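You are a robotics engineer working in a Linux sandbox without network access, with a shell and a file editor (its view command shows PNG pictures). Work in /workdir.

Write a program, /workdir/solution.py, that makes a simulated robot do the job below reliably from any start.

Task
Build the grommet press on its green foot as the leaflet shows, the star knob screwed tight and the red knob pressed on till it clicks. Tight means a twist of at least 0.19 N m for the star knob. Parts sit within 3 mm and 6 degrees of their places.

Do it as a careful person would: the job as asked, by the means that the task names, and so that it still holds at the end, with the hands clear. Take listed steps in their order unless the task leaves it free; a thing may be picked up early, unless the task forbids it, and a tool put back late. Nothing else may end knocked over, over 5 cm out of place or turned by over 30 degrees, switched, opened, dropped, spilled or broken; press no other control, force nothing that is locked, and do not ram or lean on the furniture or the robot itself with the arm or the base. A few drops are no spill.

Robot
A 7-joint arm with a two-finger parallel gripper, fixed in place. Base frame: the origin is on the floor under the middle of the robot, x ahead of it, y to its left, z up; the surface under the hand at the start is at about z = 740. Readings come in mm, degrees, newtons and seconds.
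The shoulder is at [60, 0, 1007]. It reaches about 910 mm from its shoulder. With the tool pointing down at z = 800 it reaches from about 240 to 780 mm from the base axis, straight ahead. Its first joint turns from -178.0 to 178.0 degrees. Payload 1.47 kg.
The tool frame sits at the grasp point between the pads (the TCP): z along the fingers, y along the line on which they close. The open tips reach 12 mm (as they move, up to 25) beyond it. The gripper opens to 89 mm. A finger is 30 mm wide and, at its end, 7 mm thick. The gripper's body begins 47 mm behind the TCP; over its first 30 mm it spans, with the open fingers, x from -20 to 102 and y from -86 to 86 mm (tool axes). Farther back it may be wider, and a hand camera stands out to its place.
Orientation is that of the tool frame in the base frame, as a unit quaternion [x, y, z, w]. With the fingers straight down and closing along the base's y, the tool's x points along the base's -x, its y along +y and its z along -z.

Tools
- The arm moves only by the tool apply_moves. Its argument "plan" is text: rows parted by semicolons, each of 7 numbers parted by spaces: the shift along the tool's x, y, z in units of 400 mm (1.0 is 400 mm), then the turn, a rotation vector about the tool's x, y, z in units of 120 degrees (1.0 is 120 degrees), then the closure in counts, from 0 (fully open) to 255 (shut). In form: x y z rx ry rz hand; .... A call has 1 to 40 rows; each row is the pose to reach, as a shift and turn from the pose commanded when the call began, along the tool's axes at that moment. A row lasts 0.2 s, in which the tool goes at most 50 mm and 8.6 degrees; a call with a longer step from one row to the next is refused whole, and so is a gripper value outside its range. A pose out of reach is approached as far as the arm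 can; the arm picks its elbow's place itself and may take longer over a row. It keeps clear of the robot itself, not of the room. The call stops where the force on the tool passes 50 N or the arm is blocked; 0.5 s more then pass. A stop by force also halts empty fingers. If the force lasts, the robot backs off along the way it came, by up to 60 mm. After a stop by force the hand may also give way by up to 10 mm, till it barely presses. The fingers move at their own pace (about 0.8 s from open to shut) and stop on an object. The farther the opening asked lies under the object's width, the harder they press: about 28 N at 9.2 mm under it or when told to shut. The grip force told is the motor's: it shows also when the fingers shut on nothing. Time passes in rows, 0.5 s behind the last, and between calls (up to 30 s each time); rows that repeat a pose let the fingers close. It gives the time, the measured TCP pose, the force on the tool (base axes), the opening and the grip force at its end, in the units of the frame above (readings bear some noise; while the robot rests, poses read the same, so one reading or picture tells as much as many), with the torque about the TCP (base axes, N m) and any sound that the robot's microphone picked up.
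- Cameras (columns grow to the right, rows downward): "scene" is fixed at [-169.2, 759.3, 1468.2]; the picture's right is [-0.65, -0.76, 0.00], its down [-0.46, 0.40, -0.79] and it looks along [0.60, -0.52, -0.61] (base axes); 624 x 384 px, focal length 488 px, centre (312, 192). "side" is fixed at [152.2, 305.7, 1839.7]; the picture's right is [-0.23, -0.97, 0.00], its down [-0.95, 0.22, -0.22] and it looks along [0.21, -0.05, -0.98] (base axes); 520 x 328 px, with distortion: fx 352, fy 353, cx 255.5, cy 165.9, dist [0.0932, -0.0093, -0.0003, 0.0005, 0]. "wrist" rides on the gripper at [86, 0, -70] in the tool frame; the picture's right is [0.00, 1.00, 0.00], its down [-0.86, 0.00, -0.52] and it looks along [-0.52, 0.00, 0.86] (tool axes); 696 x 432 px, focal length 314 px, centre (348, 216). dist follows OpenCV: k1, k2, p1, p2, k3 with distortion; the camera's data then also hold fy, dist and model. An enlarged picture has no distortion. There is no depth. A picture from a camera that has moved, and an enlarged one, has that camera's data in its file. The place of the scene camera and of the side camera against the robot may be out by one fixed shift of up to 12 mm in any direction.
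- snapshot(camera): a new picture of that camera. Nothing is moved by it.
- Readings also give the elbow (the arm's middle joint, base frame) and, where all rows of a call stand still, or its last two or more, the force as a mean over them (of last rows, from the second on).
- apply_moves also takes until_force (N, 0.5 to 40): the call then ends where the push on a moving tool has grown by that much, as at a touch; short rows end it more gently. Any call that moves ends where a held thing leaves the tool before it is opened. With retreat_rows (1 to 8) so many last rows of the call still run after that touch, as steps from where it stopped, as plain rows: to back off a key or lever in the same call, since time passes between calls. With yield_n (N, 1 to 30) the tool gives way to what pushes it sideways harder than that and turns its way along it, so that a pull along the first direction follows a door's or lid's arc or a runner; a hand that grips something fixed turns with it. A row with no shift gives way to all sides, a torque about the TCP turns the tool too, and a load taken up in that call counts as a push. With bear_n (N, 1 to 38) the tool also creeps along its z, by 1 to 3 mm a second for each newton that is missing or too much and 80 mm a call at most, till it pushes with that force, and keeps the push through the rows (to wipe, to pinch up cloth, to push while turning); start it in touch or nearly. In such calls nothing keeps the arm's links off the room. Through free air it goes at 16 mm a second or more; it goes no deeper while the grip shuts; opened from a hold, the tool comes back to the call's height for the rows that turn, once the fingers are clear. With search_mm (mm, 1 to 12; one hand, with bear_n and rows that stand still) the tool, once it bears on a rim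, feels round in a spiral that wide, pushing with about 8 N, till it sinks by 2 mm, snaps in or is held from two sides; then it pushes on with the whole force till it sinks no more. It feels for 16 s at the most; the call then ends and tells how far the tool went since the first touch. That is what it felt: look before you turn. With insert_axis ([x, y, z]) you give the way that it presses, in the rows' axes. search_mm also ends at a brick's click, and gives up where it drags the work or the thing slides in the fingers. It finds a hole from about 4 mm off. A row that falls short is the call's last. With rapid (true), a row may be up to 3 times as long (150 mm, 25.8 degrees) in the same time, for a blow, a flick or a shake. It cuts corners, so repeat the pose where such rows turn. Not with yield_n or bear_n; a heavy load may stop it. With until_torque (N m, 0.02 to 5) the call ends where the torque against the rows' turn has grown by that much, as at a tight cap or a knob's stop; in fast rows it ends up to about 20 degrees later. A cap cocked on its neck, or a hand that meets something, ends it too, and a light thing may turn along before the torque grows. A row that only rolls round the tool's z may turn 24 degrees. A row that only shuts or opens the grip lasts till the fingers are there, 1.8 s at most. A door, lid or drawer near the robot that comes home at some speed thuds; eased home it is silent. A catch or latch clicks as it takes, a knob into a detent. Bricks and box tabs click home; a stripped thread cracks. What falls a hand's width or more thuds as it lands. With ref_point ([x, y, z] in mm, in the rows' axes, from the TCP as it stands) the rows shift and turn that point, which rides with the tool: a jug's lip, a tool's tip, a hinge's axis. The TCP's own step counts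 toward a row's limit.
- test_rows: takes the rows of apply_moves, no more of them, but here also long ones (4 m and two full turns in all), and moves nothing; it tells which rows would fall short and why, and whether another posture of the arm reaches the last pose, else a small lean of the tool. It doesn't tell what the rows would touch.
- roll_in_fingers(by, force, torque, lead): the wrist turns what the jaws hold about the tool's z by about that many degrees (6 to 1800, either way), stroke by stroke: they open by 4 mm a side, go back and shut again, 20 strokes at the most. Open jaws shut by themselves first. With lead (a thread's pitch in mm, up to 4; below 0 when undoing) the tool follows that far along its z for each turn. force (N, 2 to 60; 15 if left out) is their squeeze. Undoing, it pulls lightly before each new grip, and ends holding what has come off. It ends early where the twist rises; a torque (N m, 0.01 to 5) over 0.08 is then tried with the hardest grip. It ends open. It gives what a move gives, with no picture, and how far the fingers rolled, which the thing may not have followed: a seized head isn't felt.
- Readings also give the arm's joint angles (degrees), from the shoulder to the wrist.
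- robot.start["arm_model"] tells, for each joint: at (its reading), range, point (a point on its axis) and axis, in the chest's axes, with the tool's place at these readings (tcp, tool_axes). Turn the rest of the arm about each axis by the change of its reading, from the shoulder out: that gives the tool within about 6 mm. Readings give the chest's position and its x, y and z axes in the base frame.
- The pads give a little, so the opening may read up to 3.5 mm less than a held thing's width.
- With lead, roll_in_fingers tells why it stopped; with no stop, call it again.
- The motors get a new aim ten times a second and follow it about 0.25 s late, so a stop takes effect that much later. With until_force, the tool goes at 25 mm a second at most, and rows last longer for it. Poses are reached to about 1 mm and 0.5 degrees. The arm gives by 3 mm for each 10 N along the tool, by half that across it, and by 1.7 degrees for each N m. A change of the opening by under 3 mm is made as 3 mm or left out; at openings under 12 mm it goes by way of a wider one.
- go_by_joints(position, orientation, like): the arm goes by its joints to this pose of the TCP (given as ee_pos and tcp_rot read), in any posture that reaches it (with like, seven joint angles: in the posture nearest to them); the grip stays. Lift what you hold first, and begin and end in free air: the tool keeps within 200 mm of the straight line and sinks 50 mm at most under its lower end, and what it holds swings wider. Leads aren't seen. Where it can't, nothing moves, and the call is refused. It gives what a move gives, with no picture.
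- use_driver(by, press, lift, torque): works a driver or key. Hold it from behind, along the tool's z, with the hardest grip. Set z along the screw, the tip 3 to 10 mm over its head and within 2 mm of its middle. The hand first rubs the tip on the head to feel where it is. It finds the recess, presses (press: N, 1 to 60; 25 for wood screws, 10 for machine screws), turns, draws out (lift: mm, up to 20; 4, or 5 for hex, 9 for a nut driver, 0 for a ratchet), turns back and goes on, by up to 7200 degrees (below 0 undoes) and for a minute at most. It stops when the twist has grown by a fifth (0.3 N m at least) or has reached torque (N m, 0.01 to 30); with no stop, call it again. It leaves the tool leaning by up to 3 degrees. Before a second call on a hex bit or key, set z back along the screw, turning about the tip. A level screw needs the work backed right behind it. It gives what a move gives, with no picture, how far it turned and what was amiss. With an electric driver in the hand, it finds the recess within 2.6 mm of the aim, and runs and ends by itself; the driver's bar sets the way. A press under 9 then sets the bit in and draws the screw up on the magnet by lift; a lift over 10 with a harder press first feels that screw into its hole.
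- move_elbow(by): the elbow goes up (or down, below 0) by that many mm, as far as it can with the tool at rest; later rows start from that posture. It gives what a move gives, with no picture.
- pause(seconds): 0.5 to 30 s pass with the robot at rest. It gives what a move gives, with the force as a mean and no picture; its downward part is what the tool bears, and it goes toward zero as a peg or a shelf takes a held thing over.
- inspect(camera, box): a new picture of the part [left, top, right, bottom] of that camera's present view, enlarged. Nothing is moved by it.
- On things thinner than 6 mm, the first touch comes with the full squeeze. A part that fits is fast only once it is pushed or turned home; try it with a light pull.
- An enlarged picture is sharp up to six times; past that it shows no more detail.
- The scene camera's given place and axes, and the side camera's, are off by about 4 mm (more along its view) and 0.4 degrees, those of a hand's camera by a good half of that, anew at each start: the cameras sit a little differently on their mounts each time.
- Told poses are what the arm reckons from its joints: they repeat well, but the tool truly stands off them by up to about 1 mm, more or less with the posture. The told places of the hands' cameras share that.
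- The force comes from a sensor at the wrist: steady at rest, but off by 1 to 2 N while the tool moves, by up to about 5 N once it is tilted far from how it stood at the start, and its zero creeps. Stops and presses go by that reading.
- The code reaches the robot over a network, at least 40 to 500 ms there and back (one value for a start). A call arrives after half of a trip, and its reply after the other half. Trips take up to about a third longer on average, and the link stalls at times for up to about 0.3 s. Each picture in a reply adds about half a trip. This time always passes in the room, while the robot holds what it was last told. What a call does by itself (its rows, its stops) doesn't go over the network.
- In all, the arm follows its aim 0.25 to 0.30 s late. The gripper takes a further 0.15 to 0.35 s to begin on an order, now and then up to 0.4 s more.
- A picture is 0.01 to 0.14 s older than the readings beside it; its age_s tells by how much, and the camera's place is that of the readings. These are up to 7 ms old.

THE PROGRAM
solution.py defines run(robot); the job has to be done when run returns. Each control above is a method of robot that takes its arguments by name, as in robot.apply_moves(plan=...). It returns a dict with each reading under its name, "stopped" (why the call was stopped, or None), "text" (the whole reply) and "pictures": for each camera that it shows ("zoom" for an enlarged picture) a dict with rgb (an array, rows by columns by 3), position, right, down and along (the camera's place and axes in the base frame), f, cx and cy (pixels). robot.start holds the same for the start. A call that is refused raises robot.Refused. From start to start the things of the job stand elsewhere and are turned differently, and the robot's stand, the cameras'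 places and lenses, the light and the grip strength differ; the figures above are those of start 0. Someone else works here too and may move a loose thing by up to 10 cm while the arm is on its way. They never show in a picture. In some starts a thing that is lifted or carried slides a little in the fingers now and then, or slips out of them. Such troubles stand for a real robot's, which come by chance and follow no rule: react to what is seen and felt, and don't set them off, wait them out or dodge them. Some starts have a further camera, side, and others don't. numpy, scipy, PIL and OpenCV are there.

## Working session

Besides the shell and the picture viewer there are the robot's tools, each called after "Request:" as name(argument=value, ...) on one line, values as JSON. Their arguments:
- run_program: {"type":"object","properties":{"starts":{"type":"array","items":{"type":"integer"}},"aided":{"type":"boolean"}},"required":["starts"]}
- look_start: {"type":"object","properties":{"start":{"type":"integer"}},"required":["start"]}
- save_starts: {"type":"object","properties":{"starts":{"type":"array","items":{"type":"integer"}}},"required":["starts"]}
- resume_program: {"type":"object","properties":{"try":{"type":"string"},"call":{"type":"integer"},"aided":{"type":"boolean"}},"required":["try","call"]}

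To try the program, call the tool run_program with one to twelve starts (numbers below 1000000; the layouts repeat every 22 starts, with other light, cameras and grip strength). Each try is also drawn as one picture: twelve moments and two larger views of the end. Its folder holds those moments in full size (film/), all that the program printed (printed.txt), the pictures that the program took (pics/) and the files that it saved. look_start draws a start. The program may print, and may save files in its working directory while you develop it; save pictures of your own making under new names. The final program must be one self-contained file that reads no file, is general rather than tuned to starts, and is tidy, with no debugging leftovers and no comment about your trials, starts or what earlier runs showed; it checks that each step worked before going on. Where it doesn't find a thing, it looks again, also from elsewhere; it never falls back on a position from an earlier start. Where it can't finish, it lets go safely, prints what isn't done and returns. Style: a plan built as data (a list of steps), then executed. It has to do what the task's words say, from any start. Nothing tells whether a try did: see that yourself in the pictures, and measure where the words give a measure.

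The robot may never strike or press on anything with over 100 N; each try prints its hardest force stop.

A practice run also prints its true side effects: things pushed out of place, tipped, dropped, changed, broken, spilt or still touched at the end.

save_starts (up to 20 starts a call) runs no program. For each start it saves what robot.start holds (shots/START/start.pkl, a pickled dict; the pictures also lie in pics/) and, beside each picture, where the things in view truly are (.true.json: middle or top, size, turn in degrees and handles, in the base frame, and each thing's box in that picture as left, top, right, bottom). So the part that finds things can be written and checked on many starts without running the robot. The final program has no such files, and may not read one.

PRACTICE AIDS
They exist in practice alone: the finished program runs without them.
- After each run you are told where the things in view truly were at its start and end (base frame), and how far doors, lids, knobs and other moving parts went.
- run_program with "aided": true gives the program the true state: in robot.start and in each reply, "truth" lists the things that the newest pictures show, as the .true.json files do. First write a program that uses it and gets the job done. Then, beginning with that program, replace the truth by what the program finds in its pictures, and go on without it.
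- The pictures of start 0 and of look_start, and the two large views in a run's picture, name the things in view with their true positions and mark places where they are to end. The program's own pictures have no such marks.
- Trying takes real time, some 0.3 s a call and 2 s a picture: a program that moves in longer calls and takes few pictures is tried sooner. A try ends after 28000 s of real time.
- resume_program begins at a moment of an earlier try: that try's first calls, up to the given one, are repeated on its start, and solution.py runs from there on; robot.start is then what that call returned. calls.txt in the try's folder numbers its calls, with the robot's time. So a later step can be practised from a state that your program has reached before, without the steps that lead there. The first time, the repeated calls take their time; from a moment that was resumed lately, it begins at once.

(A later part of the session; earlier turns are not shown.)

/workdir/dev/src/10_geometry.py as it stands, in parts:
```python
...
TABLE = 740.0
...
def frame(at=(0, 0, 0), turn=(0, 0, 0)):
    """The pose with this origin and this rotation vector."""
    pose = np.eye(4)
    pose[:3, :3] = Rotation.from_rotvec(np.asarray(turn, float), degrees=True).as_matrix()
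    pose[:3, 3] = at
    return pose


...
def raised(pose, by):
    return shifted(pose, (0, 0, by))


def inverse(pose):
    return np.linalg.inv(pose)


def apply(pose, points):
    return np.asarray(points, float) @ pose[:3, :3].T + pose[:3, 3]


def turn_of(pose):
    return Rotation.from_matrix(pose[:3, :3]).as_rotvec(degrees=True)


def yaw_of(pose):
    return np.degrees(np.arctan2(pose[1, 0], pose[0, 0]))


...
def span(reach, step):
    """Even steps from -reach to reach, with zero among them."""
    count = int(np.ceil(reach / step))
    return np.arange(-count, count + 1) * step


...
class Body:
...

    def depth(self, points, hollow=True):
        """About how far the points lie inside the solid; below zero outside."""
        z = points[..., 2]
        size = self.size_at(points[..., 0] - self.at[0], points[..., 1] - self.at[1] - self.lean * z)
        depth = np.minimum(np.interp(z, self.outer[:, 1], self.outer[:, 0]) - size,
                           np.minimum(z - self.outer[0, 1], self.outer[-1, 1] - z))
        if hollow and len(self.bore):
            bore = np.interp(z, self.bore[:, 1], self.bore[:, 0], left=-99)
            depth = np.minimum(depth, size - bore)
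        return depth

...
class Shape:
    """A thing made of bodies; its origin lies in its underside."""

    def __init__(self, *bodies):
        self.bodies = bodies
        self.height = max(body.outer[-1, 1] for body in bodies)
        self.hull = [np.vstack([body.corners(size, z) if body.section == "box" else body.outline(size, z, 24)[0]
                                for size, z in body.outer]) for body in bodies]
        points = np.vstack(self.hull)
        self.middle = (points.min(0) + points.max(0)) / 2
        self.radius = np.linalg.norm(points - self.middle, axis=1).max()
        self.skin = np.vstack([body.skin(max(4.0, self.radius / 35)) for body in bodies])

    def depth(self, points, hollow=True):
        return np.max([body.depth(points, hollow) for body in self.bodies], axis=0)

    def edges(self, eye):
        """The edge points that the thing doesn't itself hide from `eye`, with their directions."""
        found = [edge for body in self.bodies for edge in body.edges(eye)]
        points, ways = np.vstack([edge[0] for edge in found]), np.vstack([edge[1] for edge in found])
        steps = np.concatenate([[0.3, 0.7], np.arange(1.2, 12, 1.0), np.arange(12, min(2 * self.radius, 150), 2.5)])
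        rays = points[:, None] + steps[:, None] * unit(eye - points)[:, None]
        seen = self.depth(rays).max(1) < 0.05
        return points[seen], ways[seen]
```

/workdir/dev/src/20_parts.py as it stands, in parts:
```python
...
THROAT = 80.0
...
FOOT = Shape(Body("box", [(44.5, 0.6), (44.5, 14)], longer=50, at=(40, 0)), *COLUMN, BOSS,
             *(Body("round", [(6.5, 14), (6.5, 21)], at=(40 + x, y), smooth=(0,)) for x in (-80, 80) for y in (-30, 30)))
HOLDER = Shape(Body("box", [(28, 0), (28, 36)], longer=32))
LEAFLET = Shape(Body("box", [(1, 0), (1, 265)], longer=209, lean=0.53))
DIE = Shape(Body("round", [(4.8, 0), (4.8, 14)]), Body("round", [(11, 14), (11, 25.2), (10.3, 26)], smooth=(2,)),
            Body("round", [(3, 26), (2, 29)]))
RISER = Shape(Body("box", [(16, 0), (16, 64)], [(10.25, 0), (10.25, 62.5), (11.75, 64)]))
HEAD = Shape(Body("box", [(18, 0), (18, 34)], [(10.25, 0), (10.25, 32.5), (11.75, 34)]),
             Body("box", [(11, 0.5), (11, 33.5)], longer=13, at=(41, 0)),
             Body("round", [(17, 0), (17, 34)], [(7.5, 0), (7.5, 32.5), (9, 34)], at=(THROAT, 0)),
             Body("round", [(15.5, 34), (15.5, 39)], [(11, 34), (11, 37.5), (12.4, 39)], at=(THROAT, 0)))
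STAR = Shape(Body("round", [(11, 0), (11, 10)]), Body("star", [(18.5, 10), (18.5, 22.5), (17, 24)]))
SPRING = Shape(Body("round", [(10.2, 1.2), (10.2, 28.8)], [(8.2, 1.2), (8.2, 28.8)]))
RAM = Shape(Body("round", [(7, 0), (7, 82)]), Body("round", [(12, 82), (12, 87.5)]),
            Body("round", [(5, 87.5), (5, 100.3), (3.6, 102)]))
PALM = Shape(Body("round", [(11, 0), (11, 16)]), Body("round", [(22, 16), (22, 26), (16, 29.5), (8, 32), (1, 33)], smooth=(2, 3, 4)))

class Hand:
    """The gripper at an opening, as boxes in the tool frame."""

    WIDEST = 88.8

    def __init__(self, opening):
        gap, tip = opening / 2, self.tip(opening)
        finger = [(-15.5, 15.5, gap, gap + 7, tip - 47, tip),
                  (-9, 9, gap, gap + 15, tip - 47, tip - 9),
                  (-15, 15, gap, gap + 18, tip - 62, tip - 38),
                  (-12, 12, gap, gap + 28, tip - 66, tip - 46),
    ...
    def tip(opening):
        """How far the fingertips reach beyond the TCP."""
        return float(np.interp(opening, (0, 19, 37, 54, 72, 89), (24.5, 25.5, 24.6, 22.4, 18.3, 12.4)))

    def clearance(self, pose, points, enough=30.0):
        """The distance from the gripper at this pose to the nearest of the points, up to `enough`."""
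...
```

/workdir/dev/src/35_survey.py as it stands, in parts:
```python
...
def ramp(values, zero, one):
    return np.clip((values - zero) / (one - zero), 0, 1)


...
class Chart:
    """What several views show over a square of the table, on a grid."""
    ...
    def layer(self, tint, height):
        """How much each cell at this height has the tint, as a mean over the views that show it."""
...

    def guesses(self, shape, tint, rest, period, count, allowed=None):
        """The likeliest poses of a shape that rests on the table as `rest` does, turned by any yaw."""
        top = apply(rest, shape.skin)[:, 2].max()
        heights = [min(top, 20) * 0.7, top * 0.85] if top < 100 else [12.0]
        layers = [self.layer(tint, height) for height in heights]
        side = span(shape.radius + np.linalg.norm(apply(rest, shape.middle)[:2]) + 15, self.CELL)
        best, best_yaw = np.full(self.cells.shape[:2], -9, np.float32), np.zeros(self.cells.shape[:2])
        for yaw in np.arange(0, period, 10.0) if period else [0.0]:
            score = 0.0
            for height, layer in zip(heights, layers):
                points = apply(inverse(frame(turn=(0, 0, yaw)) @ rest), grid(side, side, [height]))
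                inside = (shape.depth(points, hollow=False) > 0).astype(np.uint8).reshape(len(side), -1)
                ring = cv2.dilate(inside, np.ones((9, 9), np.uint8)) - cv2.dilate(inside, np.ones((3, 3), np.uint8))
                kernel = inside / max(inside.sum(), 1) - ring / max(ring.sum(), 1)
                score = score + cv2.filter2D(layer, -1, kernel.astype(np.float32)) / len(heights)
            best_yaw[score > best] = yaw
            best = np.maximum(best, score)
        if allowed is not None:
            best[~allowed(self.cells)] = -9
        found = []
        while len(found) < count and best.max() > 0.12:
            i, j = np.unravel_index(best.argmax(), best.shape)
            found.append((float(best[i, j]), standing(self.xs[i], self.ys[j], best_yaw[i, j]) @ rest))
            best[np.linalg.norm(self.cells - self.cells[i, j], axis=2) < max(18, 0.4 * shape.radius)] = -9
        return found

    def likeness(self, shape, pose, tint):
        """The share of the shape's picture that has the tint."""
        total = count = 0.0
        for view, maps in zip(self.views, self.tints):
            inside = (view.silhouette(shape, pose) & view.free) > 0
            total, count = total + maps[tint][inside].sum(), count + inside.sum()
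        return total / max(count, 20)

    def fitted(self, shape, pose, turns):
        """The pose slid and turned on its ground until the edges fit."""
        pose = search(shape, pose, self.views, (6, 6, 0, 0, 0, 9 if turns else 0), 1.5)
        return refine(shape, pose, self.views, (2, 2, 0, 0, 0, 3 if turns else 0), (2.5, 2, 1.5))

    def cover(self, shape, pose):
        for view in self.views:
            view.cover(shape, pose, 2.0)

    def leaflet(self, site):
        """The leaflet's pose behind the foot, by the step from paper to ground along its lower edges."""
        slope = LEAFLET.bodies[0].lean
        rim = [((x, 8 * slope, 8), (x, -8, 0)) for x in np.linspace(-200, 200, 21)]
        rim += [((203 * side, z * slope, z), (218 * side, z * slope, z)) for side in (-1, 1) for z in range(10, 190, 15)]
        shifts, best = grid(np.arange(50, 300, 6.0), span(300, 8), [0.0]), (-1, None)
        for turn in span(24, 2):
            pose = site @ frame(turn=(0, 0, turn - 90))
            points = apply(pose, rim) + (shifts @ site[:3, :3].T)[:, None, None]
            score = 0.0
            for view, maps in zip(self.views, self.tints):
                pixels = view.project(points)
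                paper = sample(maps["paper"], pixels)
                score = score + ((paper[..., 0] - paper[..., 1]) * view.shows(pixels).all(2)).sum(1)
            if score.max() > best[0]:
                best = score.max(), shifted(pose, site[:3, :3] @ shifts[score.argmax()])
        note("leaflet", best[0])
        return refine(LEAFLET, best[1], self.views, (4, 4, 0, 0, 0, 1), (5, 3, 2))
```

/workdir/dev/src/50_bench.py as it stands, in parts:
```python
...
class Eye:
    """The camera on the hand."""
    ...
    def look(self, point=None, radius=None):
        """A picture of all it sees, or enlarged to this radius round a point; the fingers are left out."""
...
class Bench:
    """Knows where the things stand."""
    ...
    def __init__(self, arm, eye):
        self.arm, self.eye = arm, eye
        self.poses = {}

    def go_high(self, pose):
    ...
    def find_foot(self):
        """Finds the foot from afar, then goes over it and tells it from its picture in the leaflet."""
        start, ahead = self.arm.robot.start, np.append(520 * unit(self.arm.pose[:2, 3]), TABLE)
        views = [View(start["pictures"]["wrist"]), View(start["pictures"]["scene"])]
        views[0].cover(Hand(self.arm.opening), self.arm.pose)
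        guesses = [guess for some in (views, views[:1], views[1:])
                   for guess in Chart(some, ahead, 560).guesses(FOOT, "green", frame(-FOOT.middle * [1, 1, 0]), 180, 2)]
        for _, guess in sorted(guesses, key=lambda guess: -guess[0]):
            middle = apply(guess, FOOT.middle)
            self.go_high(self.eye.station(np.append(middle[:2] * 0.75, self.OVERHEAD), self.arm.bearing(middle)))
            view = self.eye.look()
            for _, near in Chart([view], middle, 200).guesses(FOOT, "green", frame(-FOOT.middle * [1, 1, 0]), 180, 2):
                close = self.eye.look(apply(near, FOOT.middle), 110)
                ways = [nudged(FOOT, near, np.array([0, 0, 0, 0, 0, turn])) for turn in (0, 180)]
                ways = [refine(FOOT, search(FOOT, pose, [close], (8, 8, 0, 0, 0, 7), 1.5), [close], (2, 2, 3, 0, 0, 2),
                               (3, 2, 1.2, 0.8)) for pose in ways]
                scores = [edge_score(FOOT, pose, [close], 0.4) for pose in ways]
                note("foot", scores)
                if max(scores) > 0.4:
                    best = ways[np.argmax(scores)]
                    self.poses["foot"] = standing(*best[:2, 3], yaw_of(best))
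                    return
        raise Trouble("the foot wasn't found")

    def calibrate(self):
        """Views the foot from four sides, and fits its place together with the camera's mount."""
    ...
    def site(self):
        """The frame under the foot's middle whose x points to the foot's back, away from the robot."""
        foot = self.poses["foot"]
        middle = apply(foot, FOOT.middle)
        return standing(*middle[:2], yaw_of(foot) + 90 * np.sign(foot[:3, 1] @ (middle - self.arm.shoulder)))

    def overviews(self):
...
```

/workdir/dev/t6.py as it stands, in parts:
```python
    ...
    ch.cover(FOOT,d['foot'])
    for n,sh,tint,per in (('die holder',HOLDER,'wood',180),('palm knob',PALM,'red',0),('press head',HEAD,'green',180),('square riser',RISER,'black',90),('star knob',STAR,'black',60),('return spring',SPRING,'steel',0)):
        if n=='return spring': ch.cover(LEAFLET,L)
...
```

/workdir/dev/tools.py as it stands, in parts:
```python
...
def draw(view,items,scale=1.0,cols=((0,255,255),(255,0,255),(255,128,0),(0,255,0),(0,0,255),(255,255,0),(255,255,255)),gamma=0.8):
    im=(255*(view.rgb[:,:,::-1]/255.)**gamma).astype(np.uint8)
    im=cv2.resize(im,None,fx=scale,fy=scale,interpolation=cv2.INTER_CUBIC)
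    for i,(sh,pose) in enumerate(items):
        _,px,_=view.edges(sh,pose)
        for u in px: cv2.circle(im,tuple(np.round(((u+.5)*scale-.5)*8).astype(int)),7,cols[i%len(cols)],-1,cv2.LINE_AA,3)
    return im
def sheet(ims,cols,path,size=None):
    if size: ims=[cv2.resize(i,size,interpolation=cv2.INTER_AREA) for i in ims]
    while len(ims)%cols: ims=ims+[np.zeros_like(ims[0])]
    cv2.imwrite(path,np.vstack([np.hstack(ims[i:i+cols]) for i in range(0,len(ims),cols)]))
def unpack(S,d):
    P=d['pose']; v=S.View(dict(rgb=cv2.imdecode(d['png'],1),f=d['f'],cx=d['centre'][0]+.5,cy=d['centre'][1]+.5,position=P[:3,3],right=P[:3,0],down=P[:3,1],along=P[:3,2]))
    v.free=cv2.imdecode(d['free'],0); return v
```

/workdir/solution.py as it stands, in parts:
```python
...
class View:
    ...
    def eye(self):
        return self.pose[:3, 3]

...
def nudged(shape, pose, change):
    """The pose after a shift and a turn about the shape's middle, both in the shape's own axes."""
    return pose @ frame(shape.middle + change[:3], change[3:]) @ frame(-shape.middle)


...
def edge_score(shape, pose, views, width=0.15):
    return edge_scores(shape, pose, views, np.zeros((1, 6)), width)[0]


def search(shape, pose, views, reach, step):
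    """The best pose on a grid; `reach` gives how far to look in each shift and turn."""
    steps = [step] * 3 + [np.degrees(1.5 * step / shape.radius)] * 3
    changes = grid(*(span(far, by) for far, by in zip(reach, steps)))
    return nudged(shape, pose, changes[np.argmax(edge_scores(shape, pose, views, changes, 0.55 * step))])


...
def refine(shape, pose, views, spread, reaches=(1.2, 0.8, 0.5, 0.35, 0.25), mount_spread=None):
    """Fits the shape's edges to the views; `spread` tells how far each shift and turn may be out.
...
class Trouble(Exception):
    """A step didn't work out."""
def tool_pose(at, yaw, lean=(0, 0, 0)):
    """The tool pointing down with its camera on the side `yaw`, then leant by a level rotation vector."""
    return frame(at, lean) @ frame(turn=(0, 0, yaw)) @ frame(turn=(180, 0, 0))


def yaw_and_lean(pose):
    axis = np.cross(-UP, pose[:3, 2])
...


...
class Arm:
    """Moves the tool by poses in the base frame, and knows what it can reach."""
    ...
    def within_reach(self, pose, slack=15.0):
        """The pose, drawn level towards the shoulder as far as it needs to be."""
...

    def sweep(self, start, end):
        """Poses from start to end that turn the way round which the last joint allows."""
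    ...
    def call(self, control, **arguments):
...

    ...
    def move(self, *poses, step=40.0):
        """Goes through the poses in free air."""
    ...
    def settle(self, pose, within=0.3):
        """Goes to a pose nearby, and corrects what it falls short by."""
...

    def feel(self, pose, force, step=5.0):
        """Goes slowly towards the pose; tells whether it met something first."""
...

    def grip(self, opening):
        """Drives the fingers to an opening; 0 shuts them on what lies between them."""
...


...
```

View /workdir/tmp/a.png

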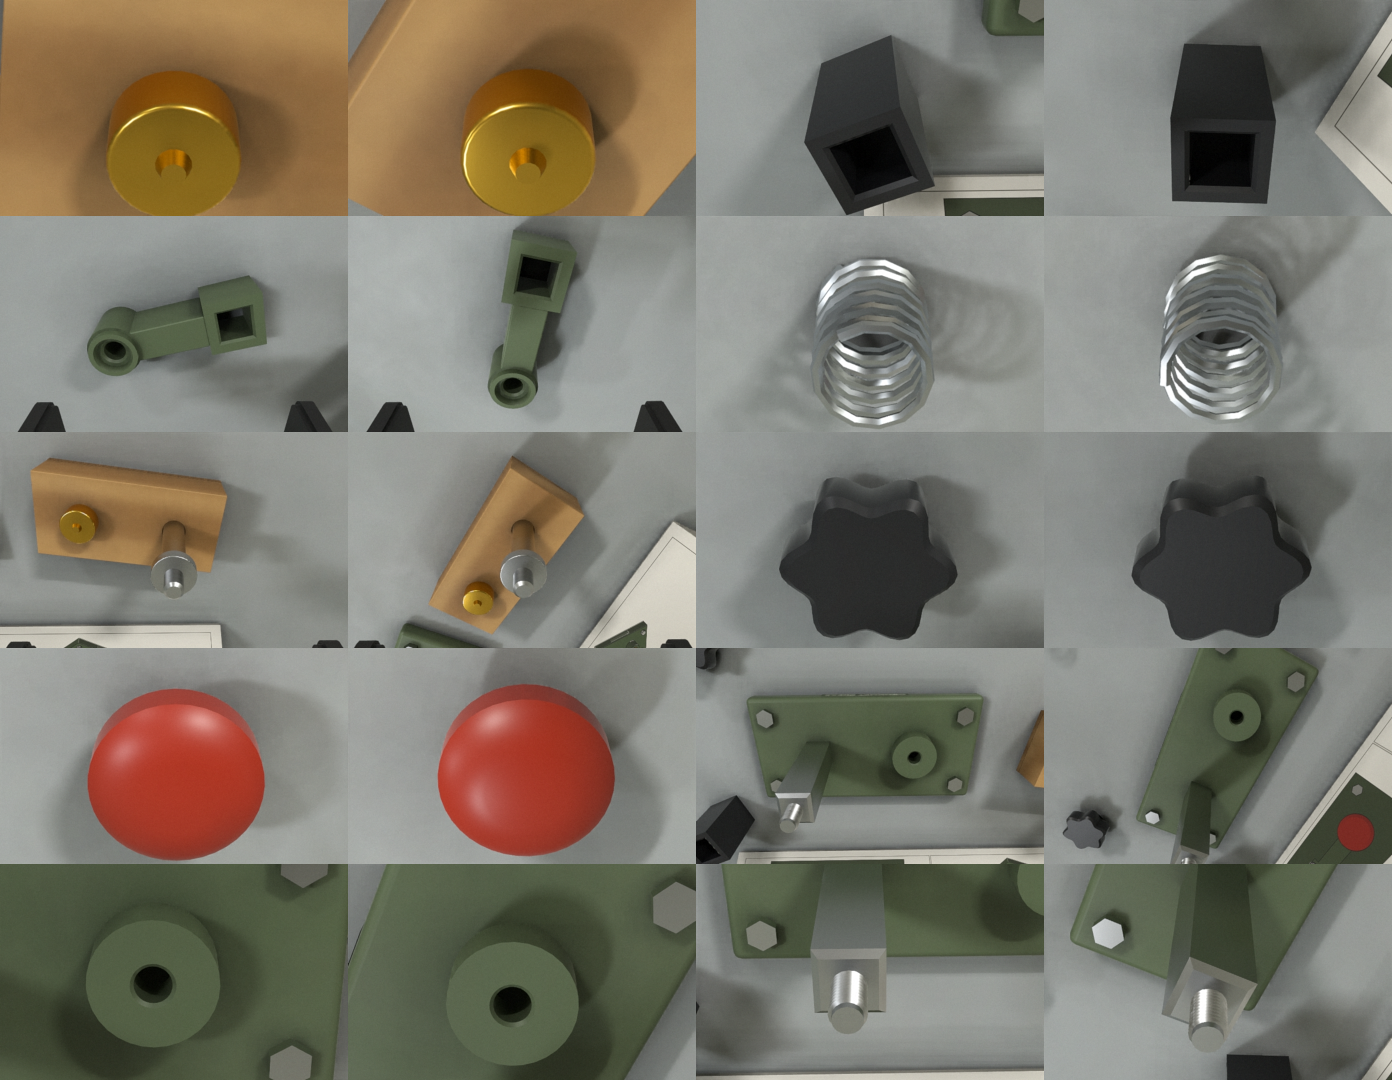

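View /workdir/tmp/b.png

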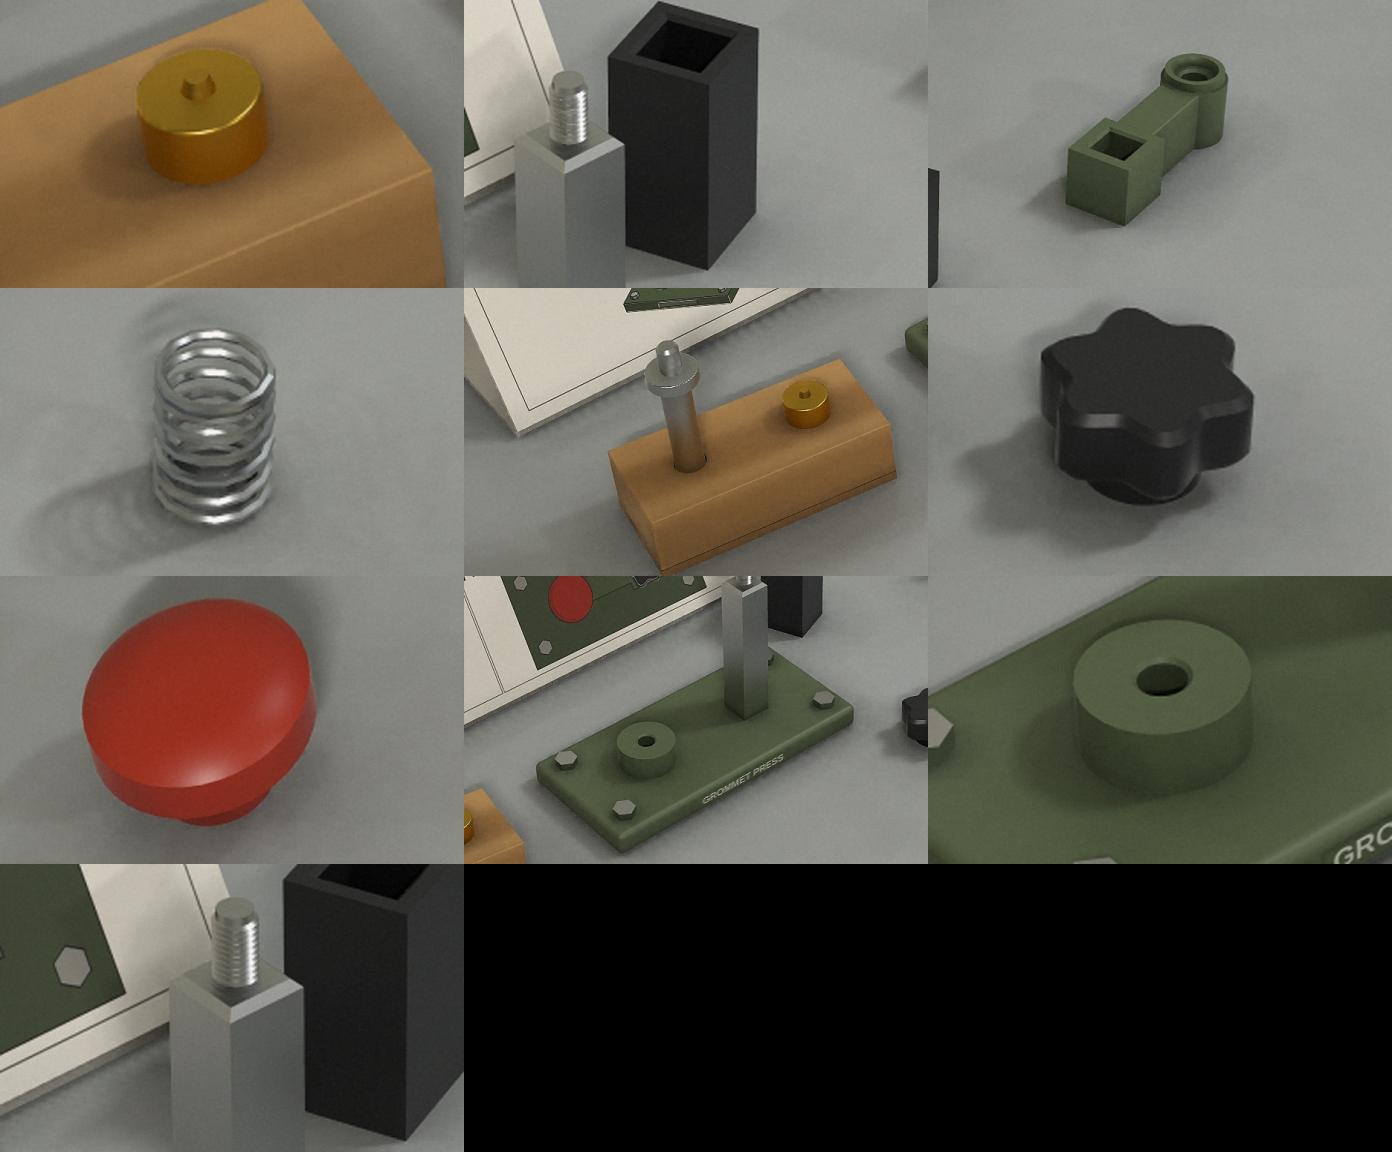

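```bash
cd /workdir/dev && python3 - <<'EOF'
import re
p='src/10_geometry.py'; s=open(p).read()
s=s.replace('''    """A thing made of bodies; its origin lies in its underside."""

    def __init__(self, *bodies):
        self.bodies = bodies
''','''    """A thing made of bodies, with its origin in its underside.

    It looks the same after a turn by `period` about its z; 0 stands for a round thing.
    """

    def __init__(self, name, tint, period, *bodies):
        self.name, self.tint, self.period, self.bodies = name, tint, period, bodies
''')
s=s.replace('''    def depth(self, points, hollow=True):
        return np.max(''','''    def twins(self, pose, step=15):
        """The poses that look the same as this one."""
        return [pose @ frame(turn=(0, 0, turn)) for turn in range(0, 360, self.period or step)]

    def depth(self, points, hollow=True):
        return np.max(''')
open(p,'w').write(s)
p='src/20_parts.py'; s=open(p).read()
for k,(n,t,per) in dict(FOOT=('foot','green',360),HOLDER=('holder','wood',180),LEAFLET=('leaflet','paper',360),DIE=('die','brass',0),RISER=('riser','black',90),HEAD=('head','green',360),STAR=('star knob','black',60),SPRING=('spring','steel',0),RAM=('ram','steel',0),PALM=('red knob','red',0)).items():
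    s=s.replace(f'\n{k} = Shape(',f'\n{k} = Shape("{n}", "{t}", {per},\n'+' '*(len(k)+9))
open(p,'w').write(s)
p='src/35_survey.py'; s=open(p).read()
s=s.replace('def guesses(self, shape, tint, rest, period, count, allowed=None):','def guesses(self, shape, rest, period, count, allowed=None):')
s=s.replace('layers = [self.layer(tint, height)','layers = [self.layer(shape.tint, height)')
s=s.replace('def likeness(self, shape, pose, tint):','def likeness(self, shape, pose):').replace('maps[tint][inside]','maps[shape.tint][inside]').replace("that has the tint.\"\"\"\n        total = count","that has its tint.\"\"\"\n        total = count")
s=s.replace('''    def fitted(self, shape, pose, turns):
        """The pose slid and turned on its ground until the edges fit."""
        pose = search(shape, pose, self.views, (6, 6, 0, 0, 0, 9 if turns else 0), 1.5)
        return refine(shape, pose, self.views, (2, 2, 0, 0, 0, 3 if turns else 0), (2.5, 2, 1.5))
''','''    def fitted(self, shape, pose):
        """The pose slid and turned on its ground until the edges fit."""
        turns = [0] if not shape.period else span(9, 9) if shape.period > 90 else span(shape.period / 2 - 10, 10)
        poses = [search(shape, nudged(shape, pose, np.array([0, 0, 0, 0, 0, turn])), self.views,
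                        (6, 6, 0, 0, 0, 4 if shape.period else 0), 1.5) for turn in turns]
        pose = max(poses, key=lambda pose: edge_score(shape, pose, self.views, 0.8))
        return refine(shape, pose, self.views, (2, 2, 0, 0, 0, 3 if shape.period else 0), (2.5, 2, 1.5))
''')
s=s.replace('''        note("leaflet", best[0])\n''','')
open(p,'w').write(s)
p='src/50_bench.py'; s=open(p).read()
s=s.replace('self.poses["foot"]','self.poses[FOOT]').replace('guesses(FOOT, "green", ','guesses(FOOT, ').replace('max(scores) > 0.4','max(scores) > 0.55')
s=s.replace('''        self.poses = {}
''','''        self.poses, self.built = {}, [FOOT]
''')
s+='''
    def on_table(self, points):
        """Which of the points lie where a loose thing can be."""
        near, leaflet = apply(inverse(self.site), points), apply(inverse(self.poses[LEAFLET]), points)
        return (np.abs(near[..., 0]) < 290) & (np.abs(near[..., 1]) < 620) & ~((np.abs(leaflet[..., 0]) < 210) & (leaflet[..., 1] > 0))

    def spot(self, chart, shape):
        """The best pose for a loose thing in the chart, or None."""
        guesses = chart.guesses(shape, frame(-shape.middle * [1, 1, 0]), min(shape.period, 180), 4, self.on_table)
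        if shape.period == 360:
            guesses += [(score, nudged(shape, pose, np.array([0, 0, 0, 0, 0, 180]))) for score, pose in guesses]
        found = [(score, chart.fitted(shape, pose)) for score, pose in guesses]
        found = [(score + edge_score(shape, pose, chart.views, 0.8), pose) for score, pose in found]
        note("spot", shape.name, [score for score, _ in found])
        return max(found, key=lambda find: find[0], default=(0, None))[1]

    def survey(self):
        """Looks over the whole table, and finds the leaflet and all that is still loose."""
        chart = Chart(self.overviews(), self.site[:3, 3], 620)
        if LEAFLET not in self.poses:
            self.poses[LEAFLET] = chart.leaflet(self.site)
        for shape in self.built:
            chart.cover(shape, self.poses[shape])
        for shape in (HOLDER, PALM, HEAD, RISER, STAR, SPRING):
            if shape in self.built:
                continue
            if shape is SPRING:
                chart.cover(LEAFLET, self.poses[LEAFLET])
            pose = self.spot(chart, shape)
            if pose is None:
                raise Trouble(f"the {shape.name} wasn't found")
            if shape is HOLDER:
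                pose = max(shape.twins(pose), key=lambda pose: chart.likeness(DIE, pose @ POCKETS[DIE])
                           + edge_score(RAM, pose @ POCKETS[RAM], chart.views, 0.8))
                for part, pocket in POCKETS.items():
                    if part not in self.built:
                        self.poses[part] = pose @ pocket
                        chart.cover(part, self.poses[part])
            self.poses[shape] = pose
            chart.cover(shape, pose)

    def points(self, *but):
        """Points on everything that stands on the table, but these things."""
        return np.vstack([apply(pose, shape.skin) for shape, pose in self.poses.items() if shape not in but])

    def look_at(self, shape, pose, margin=10.0, hidden_by=()):
        """A close picture of a thing, without the pixels of what stands in front of it."""
        view = self.eye.look(apply(pose, shape.middle), shape.radius + margin)
        for other, other_pose in hidden_by:
            view.cover(other, other_pose)
        return view
'''
open(p,'w').write(s)
p='src/20_parts.py'; s=open(p).read()
s=s.replace('''

class Hand:''','''
# Where the die and the ram stand in their holder.
POCKETS = {DIE: frame((30, 0, 22)), RAM: frame((-30, 0, 5))}


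class Hand:''')
open(p,'w').write(s)
EOF
cat > src/60_build.py <<'EOF'


# ---------------------------------------------------------------- picking and fitting

# `at`: the part's place on the thing that takes it; `depth`: how far it slides in;
# `grip`: where along its x the fingers take it, how far up their tips stay, and how wide it is there.
Step = namedtuple("Step", "part onto at depth grip finish")
Grasp = namedtuple("Grasp", "merit pose hold opening")


class Builder:
    """Picks the parts and fits them."""

    LEANS = (0, 6, 12, 18, 24, 30)

    def __init__(self, robot):
        self.arm = Arm(robot)
        self.eye = Eye(self.arm)
        self.bench = Bench(self.arm, self.eye)
        self.poses = self.bench.poses
        self.hold = None

    def seat(self, step):
        return self.poses[step.onto] @ frame(step.at)

    def room(self, pose, opening, points, rise):
        """The merit of coming down to a tool pose: mostly the gap it leaves to the points."""
        stations = [raised(pose, share * rise) for share in (0, 0.3, 0.6, 1)]
        slack, roll = min(self.arm.slack(station) for station in stations), abs(self.arm.roll(pose))
        if slack < 4 or roll > self.arm.ROLL_LIMIT:
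            return -99.0
        hand = Hand(opening)
        points = points[points[:, 2] > apply(pose, hand.corners)[:, 2].min() - 0.5]
        gap = min(hand.clearance(station, points, 16.0) for station in stations)
        return gap - 4 * ramp(slack, 15, 4) - 6 * ramp(roll, 140, 172) - roll / 200 - 50 * (gap < 1.5)

    def best_seat(self, step, hold):
        """Of the part's twin seats, the one that leaves the hand most room, with its merit."""
        points = self.bench.points(step.part)
        seats = [(self.room(seat @ hold, step.grip[2] + 10, points, step.depth + 25), seat)
                 for seat in step.part.twins(self.seat(step))]
        return max(seats, key=lambda seat: seat[0])

    def best_grasp(self, step):
        """The grasp that leaves the hand most room both where the part stands and where it goes."""
        along, tips, width = step.grip
        points, best = self.bench.points(step.part), Grasp(-40.0, None, None, None)
        for lean in self.LEANS:
            for side, sign in product((0, 180) if step.part.period == 360 else (0,), (1, -1) if lean else (1,)):
                hold = frame((along, 0, tips + 15 * np.sin(np.radians(lean))), (0, sign * lean, 0))
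                hold = hold @ tool_pose((0, 0, Hand.tip(width)), side)
                if 16 - lean / 2 < best.merit:
                    continue
                at_seat = self.best_seat(step, hold)[0]
                for pose, gap in product(step.part.twins(self.poses[step.part]), (9, 4)):
                    here = self.room(pose @ hold, width + 2 * gap, points, step.part.height - tips + 25)
                    merit = min(here, at_seat) + (here + at_seat) / 20 - lean / 2 - (9 - gap)
                    if merit > best.merit:
                        best = Grasp(merit, pose, hold, width + 2 * gap)
        if best.pose is None:
            raise Trouble(f"there's no room to take the {step.part.name}")
        note("grasp", step.part.name, best.merit, "roll", self.arm.roll(best.pose @ best.hold), "lean",
             yaw_and_lean(best.pose @ best.hold)[1], "opening", best.opening, "slack", self.arm.slack(best.pose @ best.hold))
        return best

    def travel(self, goal, part=None):
        """Goes up, across and down to a pose, high enough for the hand and the part in it."""
        start, hand = self.arm.pose, Hand(self.arm.opening)
        points = self.bench.points(part)
        load = np.zeros((0, 3)) if part is None else apply(inverse(self.hold), np.vstack(part.hull))
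        for height in np.arange(max(start[2, 3], goal[2, 3]), TABLE + 480, 20):
            ends = [self.arm.within_reach(raised(pose, height - pose[2, 3]), 4) for pose in (start, goal)]
            way = [ends[0]] + self.arm.sweep(*ends)
            if all(self.passes(hand, pose, load, points) for pose in way[1:-1]):
                break
        self.arm.move(*way, goal)

    @staticmethod
    def passes(hand, pose, load, points):
        if len(load):
            load = apply(pose, load)
            if ((points > load.min(0) - 15) & (points < load.max(0) + 25)).all(1).any():
                return False
        return hand.clearance(pose, points, 20.0) >= 20

    def measure(self, part, pose, reach):
        """The pose of a standing part from a close picture."""
        view = self.bench.look_at(part, pose, reach + 4)
        pose = search(part, pose, [view], (reach, reach, 0, 0, 0, 8 if part.period else 0), 0.8)
        pose = refine(part, pose, [view], (1, 1, 0.3, 0, 0, 2 if part.period else 0))
        note("measure", part.name, pose[:3, 3], yaw_of(pose), "score", edge_score(part, pose, [view]), keep(view, (part, pose)))
        return pose

    def pick(self, step):
        part, arm = step.part, self.arm
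        grasp = self.best_grasp(step)
        rise = part.height - step.grip[1] + 25
        self.travel(raised(grasp.pose @ grasp.hold, rise))
        arm.grip(grasp.opening)
        pose = self.measure(part, grasp.pose, 6)
        arm.settle(raised(pose @ grasp.hold, rise - 20))
        if arm.feel(pose @ grasp.hold, 5):
            raise Trouble(f"the fingers met something beside the {part.name}")
        pose = self.measure(part, pose, 2)
        arm.settle(pose @ grasp.hold)
        width = arm.grip(0)
        note("width", width, state(arm))
        pose = self.measure(part, pose, 2)
        self.hold = inverse(pose) @ arm.pose
        note("hold", (inverse(grasp.hold) @ self.hold)[:3, 3])
        lift = 12 + (36 - POCKETS[part][2, 3] if part in POCKETS else 0)
        if arm.feel(raised(arm.pose, lift), 25):
            raise Trouble(f"the {part.name} didn't come free")
        note("lifted", state(arm))

    def align(self, step):
        """Measures how the part sits in the fingers and where its seat is."""
        part, arm = step.part, self.arm
        pose = arm.pose @ inverse(self.hold)
        view = self.bench.look_at(part, pose, 8)
        before = edge_score(part, pose, [view])
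        pose = refine(part, pose, [view], (1, 0.3, 1, 0.3, 2, 0.5 if part.period else 0))
        change = self.hold @ inverse(arm.pose) @ pose
        note("in hand", part.name, change[:3, 3], turn_of(change), before, edge_score(part, pose, [view]), keep(view, (part, pose)))
        self.hold = inverse(pose) @ arm.pose
        others = [(shape, self.poses[shape]) for shape in self.bench.built[self.bench.built.index(step.onto) + 1:]]
        view = self.bench.look_at(step.onto, self.poses[step.onto], 0, others + [(part, pose)])
        found = refine(step.onto, self.poses[step.onto], [view], (0.7, 0.7, 0.5, 0, 0, 0.4 if step.onto.period else 0))
        change = inverse(self.poses[step.onto]) @ found
        note("target", step.onto.name, change[:3, 3], turn_of(change), edge_score(step.onto, found, [view]), keep(view, (step.onto, found)))
        return found @ inverse(self.poses[step.onto])

    def place(self, step):
        part, arm = step.part, self.arm
        seat = self.best_seat(step, self.hold)[1]
        self.travel(raised(seat @ self.hold, step.depth + 25), part)
        seat = self.align(step) @ seat
        arm.settle(raised(seat @ self.hold, step.depth + 4))
        note("over", state(arm))
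        arm.feel(raised(seat @ self.hold, -3), 8)
        gap = inverse(seat) @ arm.pose @ inverse(self.hold)
        note("inserted", gap[:3, 3], turn_of(gap), state(arm), arm.reading["text"])
        self.poses[part] = seat
        if step.finish:
            step.finish(self, step)
        arm.grip(step.grip[2] + 14)
        self.hold = None
        arm.feel(raised(arm.pose, part.height - step.grip[1] + 20), 8)
        note("released", state(arm))
        self.poses[part] = self.measure(part, seat, 3)
        self.bench.built.append(part)

    def screw(self, step):
        for _ in range(4):
            reading = self.arm.call("roll_in_fingers", by=1440, force=20, torque=0.3, lead=1.5)
            note("screw", reading["text"])
            if reading["stopped"]:
                break

    def click(self, step):
        self.arm.feel(raised(self.arm.pose, -35), 38)
        note("click", self.arm.reading["text"])


PLAN = (Step(DIE, FOOT, (THROAT, 0, 18), 14, (0, 15.8, 22), None),
        Step(RISER, FOOT, (0, 0, 16), 114, (0, 50, 32), None),
        Step(HEAD, FOOT, (0, 0, 80), 50, (41, 10, 22), None),
        Step(STAR, FOOT, (0, 0, 114), 16, (0, 8, 36.4), Builder.screw),
        Step(SPRING, HEAD, (THROAT, 0, 34), 5, (0, 10, 20.4), None),
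        Step(RAM, HEAD, (THROAT, 0, -18), 82, (0, 74, 24), None),
        Step(PALM, RAM, (0, 0, 87.5), 14.5, (0, 10, 44), Builder.click))
EOF
cat > note.py <<'EOF'


import pickle, time
np.set_printoptions(precision=2, suppress=True, linewidth=200)
LOG = open('log.txt', 'w')
KEPT = []
def note(*a):
    def f(x):
        if isinstance(x, (float, np.floating)): return '%.2f' % x
        if isinstance(x, (list, tuple)): return '[' + ' '.join(f(y) for y in x) + ']'
        return str(x)
    print(*[f(x) for x in a], file=LOG, flush=True)
def pack(v): return dict(png=cv2.imencode('.png',v.rgb)[1], pose=v.pose, f=v.f, centre=v.centre, free=cv2.imencode('.png',v.free)[1])
def keep(view, *items):
    KEPT.append(dict(view=pack(view), items=[(s.name, p) for s, p in items]))
    pickle.dump(KEPT[-1], open('kept%03d.pkl' % (len(KEPT) - 1), 'wb'))
    return 'k%d' % (len(KEPT) - 1)
def state(arm):
    r = arm.reading
    return 't=%.0f at %s F %s T %s op %.1f gf %.0f j %s' % (r['clock'], np.array(r['ee_pos']), np.array(r.get('mean force', r['ft_force'])), np.array(r['wrist_torque']), r['opening'], r['grip_force'], np.round(r['joint angles']).astype(int))
EOF
cat > main1.py <<'EOF'
def run(robot):
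    b = Builder(robot)
    b.bench.find_foot(); b.bench.calibrate(); b.bench.survey()
    for step in PLAN:
        note('==', step.part.name, state(b.arm))
        pickle.dump(dict(poses={s.name: p for s, p in b.poses.items()}, mount=b.eye.mount), open('state_%s.pkl' % step.part.name[:4], 'wb'))
        b.pick(step)
        b.place(step)
    b.arm.move(raised(b.arm.pose, 80))
EOF
cat > build.sh <<'EOF'
#!/bin/sh
cd /workdir/dev; cat src/[1-8]*.py note.py ${1:-main1.py} > ../solution.py; cd /tmp && python3 -c "
import sys; sys.path.insert(0,'/workdir'); import solution" && rm -rf /workdir/__pycache__
EOF
chmod +x build.sh; ./build.sh; sed -n 1,40p src/20_parts.py
```

```text
# ---------------------------------------------------------------- the things of the job

# The foot's origin lies under its column; its x points to the die's boss.
THROAT = 80.0
COLUMN = (Body("box", [(10, 16), (10, 111), (8, 113)]), Body("round", [(5, 113), (5, 127), (4, 130)]))
BOSS = Body("round", [(18, 16), (18, 32)], [(5.1, 16), (5.1, 31), (6.2, 32)], at=(THROAT, 0), smooth=(2,))
FOOT = Shape("foot", "green", 360,
             Body("box", [(44.5, 0.6), (44.5, 14)], longer=50, at=(40, 0)), *COLUMN, BOSS,
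             *(Body("round", [(6.5, 14), (6.5, 21)], at=(40 + x, y), smooth=(0,)) for x in (-80, 80) for y in (-30, 30)))
HOLDER = Shape("holder", "wood", 180,
               Body("box", [(28, 0), (28, 36)], longer=32))
LEAFLET = Shape("leaflet", "paper", 360,
                Body("box", [(1, 0), (1, 265)], longer=209, lean=0.53))

DIE = Shape("die", "brass", 0,
            Body("round", [(4.8, 0), (4.8, 14)]), Body("round", [(11, 14), (11, 25.2), (10.3, 26)], smooth=(2,)),
            Body("round", [(3, 26), (2, 29)]))
RISER = Shape("riser", "black", 90,
              Body("box", [(16, 0), (16, 64)], [(10.25, 0), (10.25, 62.5), (11.75, 64)]))
HEAD = Shape("head", "green", 360,
             Body("box", [(18, 0), (18, 34)], [(10.25, 0), (10.25, 32.5), (11.75, 34)]),
             Body("box", [(11, 0.5), (11, 33.5)], longer=13, at=(41, 0)),
             Body("round", [(17, 0), (17, 34)], [(7.5, 0), (7.5, 32.5), (9, 34)], at=(THROAT, 0)),
             Body("round", [(15.5, 34), (15.5, 39)], [(11, 34), (11, 37.5), (12.4, 39)], at=(THROAT, 0)))
STAR = Shape("star knob", "black", 60,
             Body("round", [(11, 0), (11, 10)]), Body("star", [(18.5, 10), (18.5, 22.5), (17, 24)]))
SPRING = Shape("spring", "steel", 0,
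               Body("round", [(10.2, 1.2), (10.2, 28.8)], [(8.2, 1.2), (8.2, 28.8)]))
RAM = Shape("ram", "steel", 0,
            Body("round", [(7, 0), (7, 82)]), Body("round", [(12, 82), (12, 87.5)]),
            Body("round", [(5, 87.5), (5, 100.3), (3.6, 102)]))
PALM = Shape("red knob", "red", 0,
             Body("round", [(11, 0), (11, 16)]), Body("round", [(22, 16), (22, 26), (16, 29.5), (8, 32), (1, 33)], smooth=(2, 3, 4)))

# Where the die and the ram stand in their holder.
POCKETS = {DIE: frame((30, 0, 22)), RAM: frame((-30, 0, 5))}
```

Request:
run_program(starts=[0], aided=true)

```text
start 0: the program crashed; ended at 159 s after 86 calls; force stops 0; side effects: none; picture: runs/008_start0/film.png
truly, at the start (base frame, mm): brass die middle [521.0, 407.0, 776.0], turned -98.0 degrees; square riser middle [589.0, 91.0, 772.0], turned 113.0 degrees; press head middle [583.0, -85.0, 759.0], turned 104.0 degrees; return spring middle [350.0, 275.0, 755.0], turned -145.0 degrees; steel ram middle [529.0, 466.0, 796.0], turned -98.0 degrees; star knob middle [434.0, 106.0, 752.0], turned 88.0 degrees; palm knob middle [356.0, 577.0, 756.0], turned -90.0 degrees
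truly, at the end (base frame, mm): brass die middle [520.0, 270.0, 772.0], turned -90.0 degrees; square riser middle [520.0, 190.0, 788.0], turned -180.0 degrees; press head middle [576.0, -87.0, 759.0], turned 82.0 degrees; return spring middle [350.0, 275.0, 755.0], turned -145.0 degrees; steel ram middle [529.0, 466.0, 796.0], turned -98.0 degrees; star knob middle [434.0, 106.0, 752.0], turned 88.0 degrees; palm knob middle [356.0, 577.0, 756.0], turned -90.0 degrees; leaflet middle [732.0, 298.0, 873.0], turned -90.0 degrees
Traceback (most recent call last):
  File "solution.py", line 1037, in run
    b.place(step)
    ~~~~~~~^^^^^^
  File "solution.py", line 974, in place
    self.travel(raised(seat @ self.hold, step.depth + 25), part)
    ~~~~~~~~~~~^^^^^^^^^^^^^^^^^^^^^^^^^^^^^^^^^^^^^^^^^^^^^^^^^
  File "solution.py", line 914, in travel
    self.arm.move(*way, goal)
    ~~~~~~~~~~~~~^^^^^^^^^^^^
  File "solution.py", line 656, in move
    raise Trouble(f"the arm stopped on its way: {stopped}")
<run_path>.Trouble: the arm stopped on its way: stopped in row 4: the held thing left the tool; the commanded pose is now the measured one
```

```bash
cd /workdir; cat runs/008_start0/log.txt | cut -c1-420; cat > dev/show.py <<'EOF'
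from tools import *
S=load(50)
run=sys.argv[1]; ks=[int(k) for k in sys.argv[2:]] or range(len(glob.glob(f'/workdir/runs/{run}/kept*.pkl')))
names={s.name:s for s in vars(S).values() if isinstance(s,S.Shape)}
ims=[]
for k in ks:
    d=pickle.load(open(f'/workdir/runs/{run}/kept{k:03d}.pkl','rb')); v=unpack(S,d['view'])
    im=draw(v,[(names[n],p) for n,p in d['items']]); cv2.putText(im,f'k{k}',(5,25),0,0.8,(0,255,255),2); ims.append(im)
n=len(ims); sheet(ims,1 if n<2 else 2 if n<=6 else 3 if n<=12 else 4,'/workdir/tmp/a.png',None if n<=6 else (464,288) if n<=12 else (348,216))
EOF
cd dev; python3 show.py 008_start0
```

```text
foot [0.77 0.40]
calibrate [520.76 190.4  740.  ] 90.25 [ 0.09 -2.44  3.28] [-0.01  0.05  0.03] [0.73 0.77 0.75 0.70] [[-0.37  0.51 -4.21] [ 0.37  0.08 -4.19] [ 0.37 -0.44 -4.08] [-0.37 -0.15 -3.52]]
spot holder [1.51 0.98 0.93 0.77]
spot red knob [1.52 1.06 0.66 0.58]
spot head [1.26 0.85 0.88 0.66 1.42 0.87 0.86 0.66]
spot riser [1.48 0.96 0.65 0.76]
spot star knob [1.73 0.82 0.61 0.58]
spot spring [1.37 0.96 0.77 0.77]
== die t=42 at [ 390.   330.7 1078.7] F [ 0.1 -0.4  0. ] T [0.05 0.   0.  ] op 88.8 gf 0 j [ 148    9 -108  101    8   82 -106]
grasp die 17.44 roll 10.92 lean [-0. -0.  0.] opening 40 slack 107.79
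measure die [521.87 406.61 761.98] 52.33 score 0.75 k0
measure die [522.14 406.73 761.92] 52.33 score 0.75 k1
width 21.50 t=71 at [521.8 406.9 803.4] F [ 0.24 -0.12  0.02] T [0.02 0.06 0.  ] op 21.5 gf 28 j [ 84  59 -61  86  54  68 -40]
measure die [522.36 406.57 761.93] 52.33 score 0.67 k2
hold [-0.08 -0.64 -0.32]
lifted t=73 at [521.9 406.2 828.5] F [ 0.6 -0.3 -0.6] T [0.04 0.08 0.  ] op 21.5 gf 28 j [ 84  57 -64  86  53  71 -39]
in hand die [-0.09  0.01  0.13] [-0.    0.43  0.  ] 0.77 0.79 k3
target foot [ 0.15 -0.2  -0.17] [0.   0.   0.02] 0.71 k4
over t=82 at [520.2 270.1 816.8] F [ 0.1 -0.5 -0.6] T [0.07 0.01 0.01] op 21.5 gf 28 j [ 88  48 -68 109  52  61 -63]
inserted [ 0.5  -0.26 -0.07] [ 0.04  0.02 -0.14] t=84 at [520.4 270.9 799.1] F [-2.  -0.9  5. ] T [0.   0.08 0.01] op 21.5 gf 28 j [ 86  49 -66 109  54  59 -64] clock: 84.3
ee_pos: [520.4, 270.9, 799.1]
tcp_rot: [0.866, 0.5, 0.001, -0.001]
ft_force: [-2.0, -0.9, 5.0]
wrist_torque: [0.0, 0.08, 0.01]
opening: 21.5
grip_force: 28.1
joint angles: [86.2, 49.4, -65.6, 109.3, 53.6, 59.2, -63.6]
elbow: [123.0, 232.9, 1181.0]
joints allow a turn about the tool's z of: [240.0, -180.0]
chest position: [-0.2, -0.1, 1007.0]
chest axes: [[1.0, 0.0, 0.0001], [0.0, 1.0, 0.0], [-0.0001, 0.0, 1.0]]
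released t=89 at [519.8 270.5 829.3] F [-0.3  0.   0.2] T [-0.01 -0.06  0.  ] op 35.5 gf 0 j [ 88  46 -68 109  50  62 -62]
measure die [520.82 270.75 757.78] 60.26 score 0.73 k5
== riser t=89 at [519.8 270.5 829.3] F [-0.3  0.   0.2] T [-0.01 -0.06  0.  ] op 35.5 gf 0 j [ 88  46 -68 109  50  62 -62]
grasp riser 6.81 roll -77.21 lean [-0.  0.  0.] opening 50 slack 183.46
measure riser [589.85  91.18 739.81] -67.12 score 0.81 k6
measure riser [589.65  91.5  739.87] -67.11 score 0.84 k7
width 32.00 t=113 at [590.3  91.5 815.6] F [ 0.6  -0.25 -0.14] T [ 0.01  0.05 -0.01] op 32.0 gf 28 j [ 71  64 -80 106  67  74  37]
measure riser [590.4   91.98 739.92] -66.90 score 0.82 k8
hold [ 0.4   0.28 -0.83]
lifted t=115 at [589.4  91.3 827.4] F [ 0.2  0.2 -0.8] T [-0.04  0.03  0.  ] op 32.0 gf 28 j [ 71  63 -81 106  66  75  38]
in hand riser [ 0.99 -0.13 -0.38] [-0.05 -0.34 -0.12] 0.42 0.87 k9
target foot [-0.2  -0.07  0.09] [0.   0.   0.01] 0.72 k10
over t=125 at [521.  190.6 950.9] F [ 0.3 -0.3 -0.3] T [0.02 0.03 0.  ] op 32.0 gf 28 j [ 94  45 -92 108  46  79 -11]
inserted [-0.13 -0.06 -0.85] [ 0.01 -0.2  -0.08] t=131 at [520.3 189.9 831.3] F [-0.5  0.6  0.2] T [0.15 0.1  0.03] op 32.0 gf 28 j [ 90  52 -79 116  57  66 -15] clock: 131.4
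ee_pos: [520.3, 189.9, 831.3]
tcp_rot: [1.0, -0.001, -0.002, 0.0]
ft_force: [-0.5, 0.6, 0.2]
wrist_torque: [0.15, 0.1, 0.03]
opening: 32.0
grip_force: 27.6
joint angles: [89.5, 51.6, -78.8, 116.1, 57.4, 66.1, -15.4]
elbow: [113.0, 236.0, 1180.8]
joints allow a turn about the tool's z of: [200.0, -180.0]
chest position: [-0.1, -0.1, 1007.0]
chest axes: [[1.0, 0.0, 0.0], [0.0, 1.0, 0.0], [0.0, 0.0, 1.0]]
stopped in row 25: the force on the tool changed by as much as was asked; the commanded pose now lies on the row's line, as far along as the tool got
released t=136 at [520.5 189.8 865.7] F [ 0.5 -0.2 -0.1] T [0.03 0.07 0.  ] op 46.0 gf 0 j [ 91  49 -83 115  53  69 -14]
measure riser [520.66 190.23 756.  ] 0.28 score 0.62 k11
== head t=136 at [520.5 189.8 865.7] F [ 0.5 -0.2 -0.1] T [0.03 0.07 0.  ] op 46.0 gf 0 j [ 91  49 -83 115  53  69 -14]
grasp head 17.23 roll -66.98 lean [-0.  0.  0.] opening 40 slack 192.78
measure head [574.47 -46.29 740.06] -76.26 score 0.63 k12
measure head [574.54 -46.96 740.19] -76.14 score 0.65 k13
width 22.00 t=156 at [584.2 -86.6 775. ] F [-0.04 -0.34  0.2 ] T [-0.07  0.07 -0.01] op 22.0 gf 28 j [ 51  64 -74 109  68  68  26]
measure head [574.9  -47.13 740.24] -76.26 score 0.63 k14
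hold [-0.45  0.34  0.59]
lifted t=158 at [583.5 -87.  786.6] F [ 0.2 -0.2 -2.8] T [0.01 0.03 0.  ] op 22.0 gf 28 j [ 51  63 -75 109  67  69  27]
```

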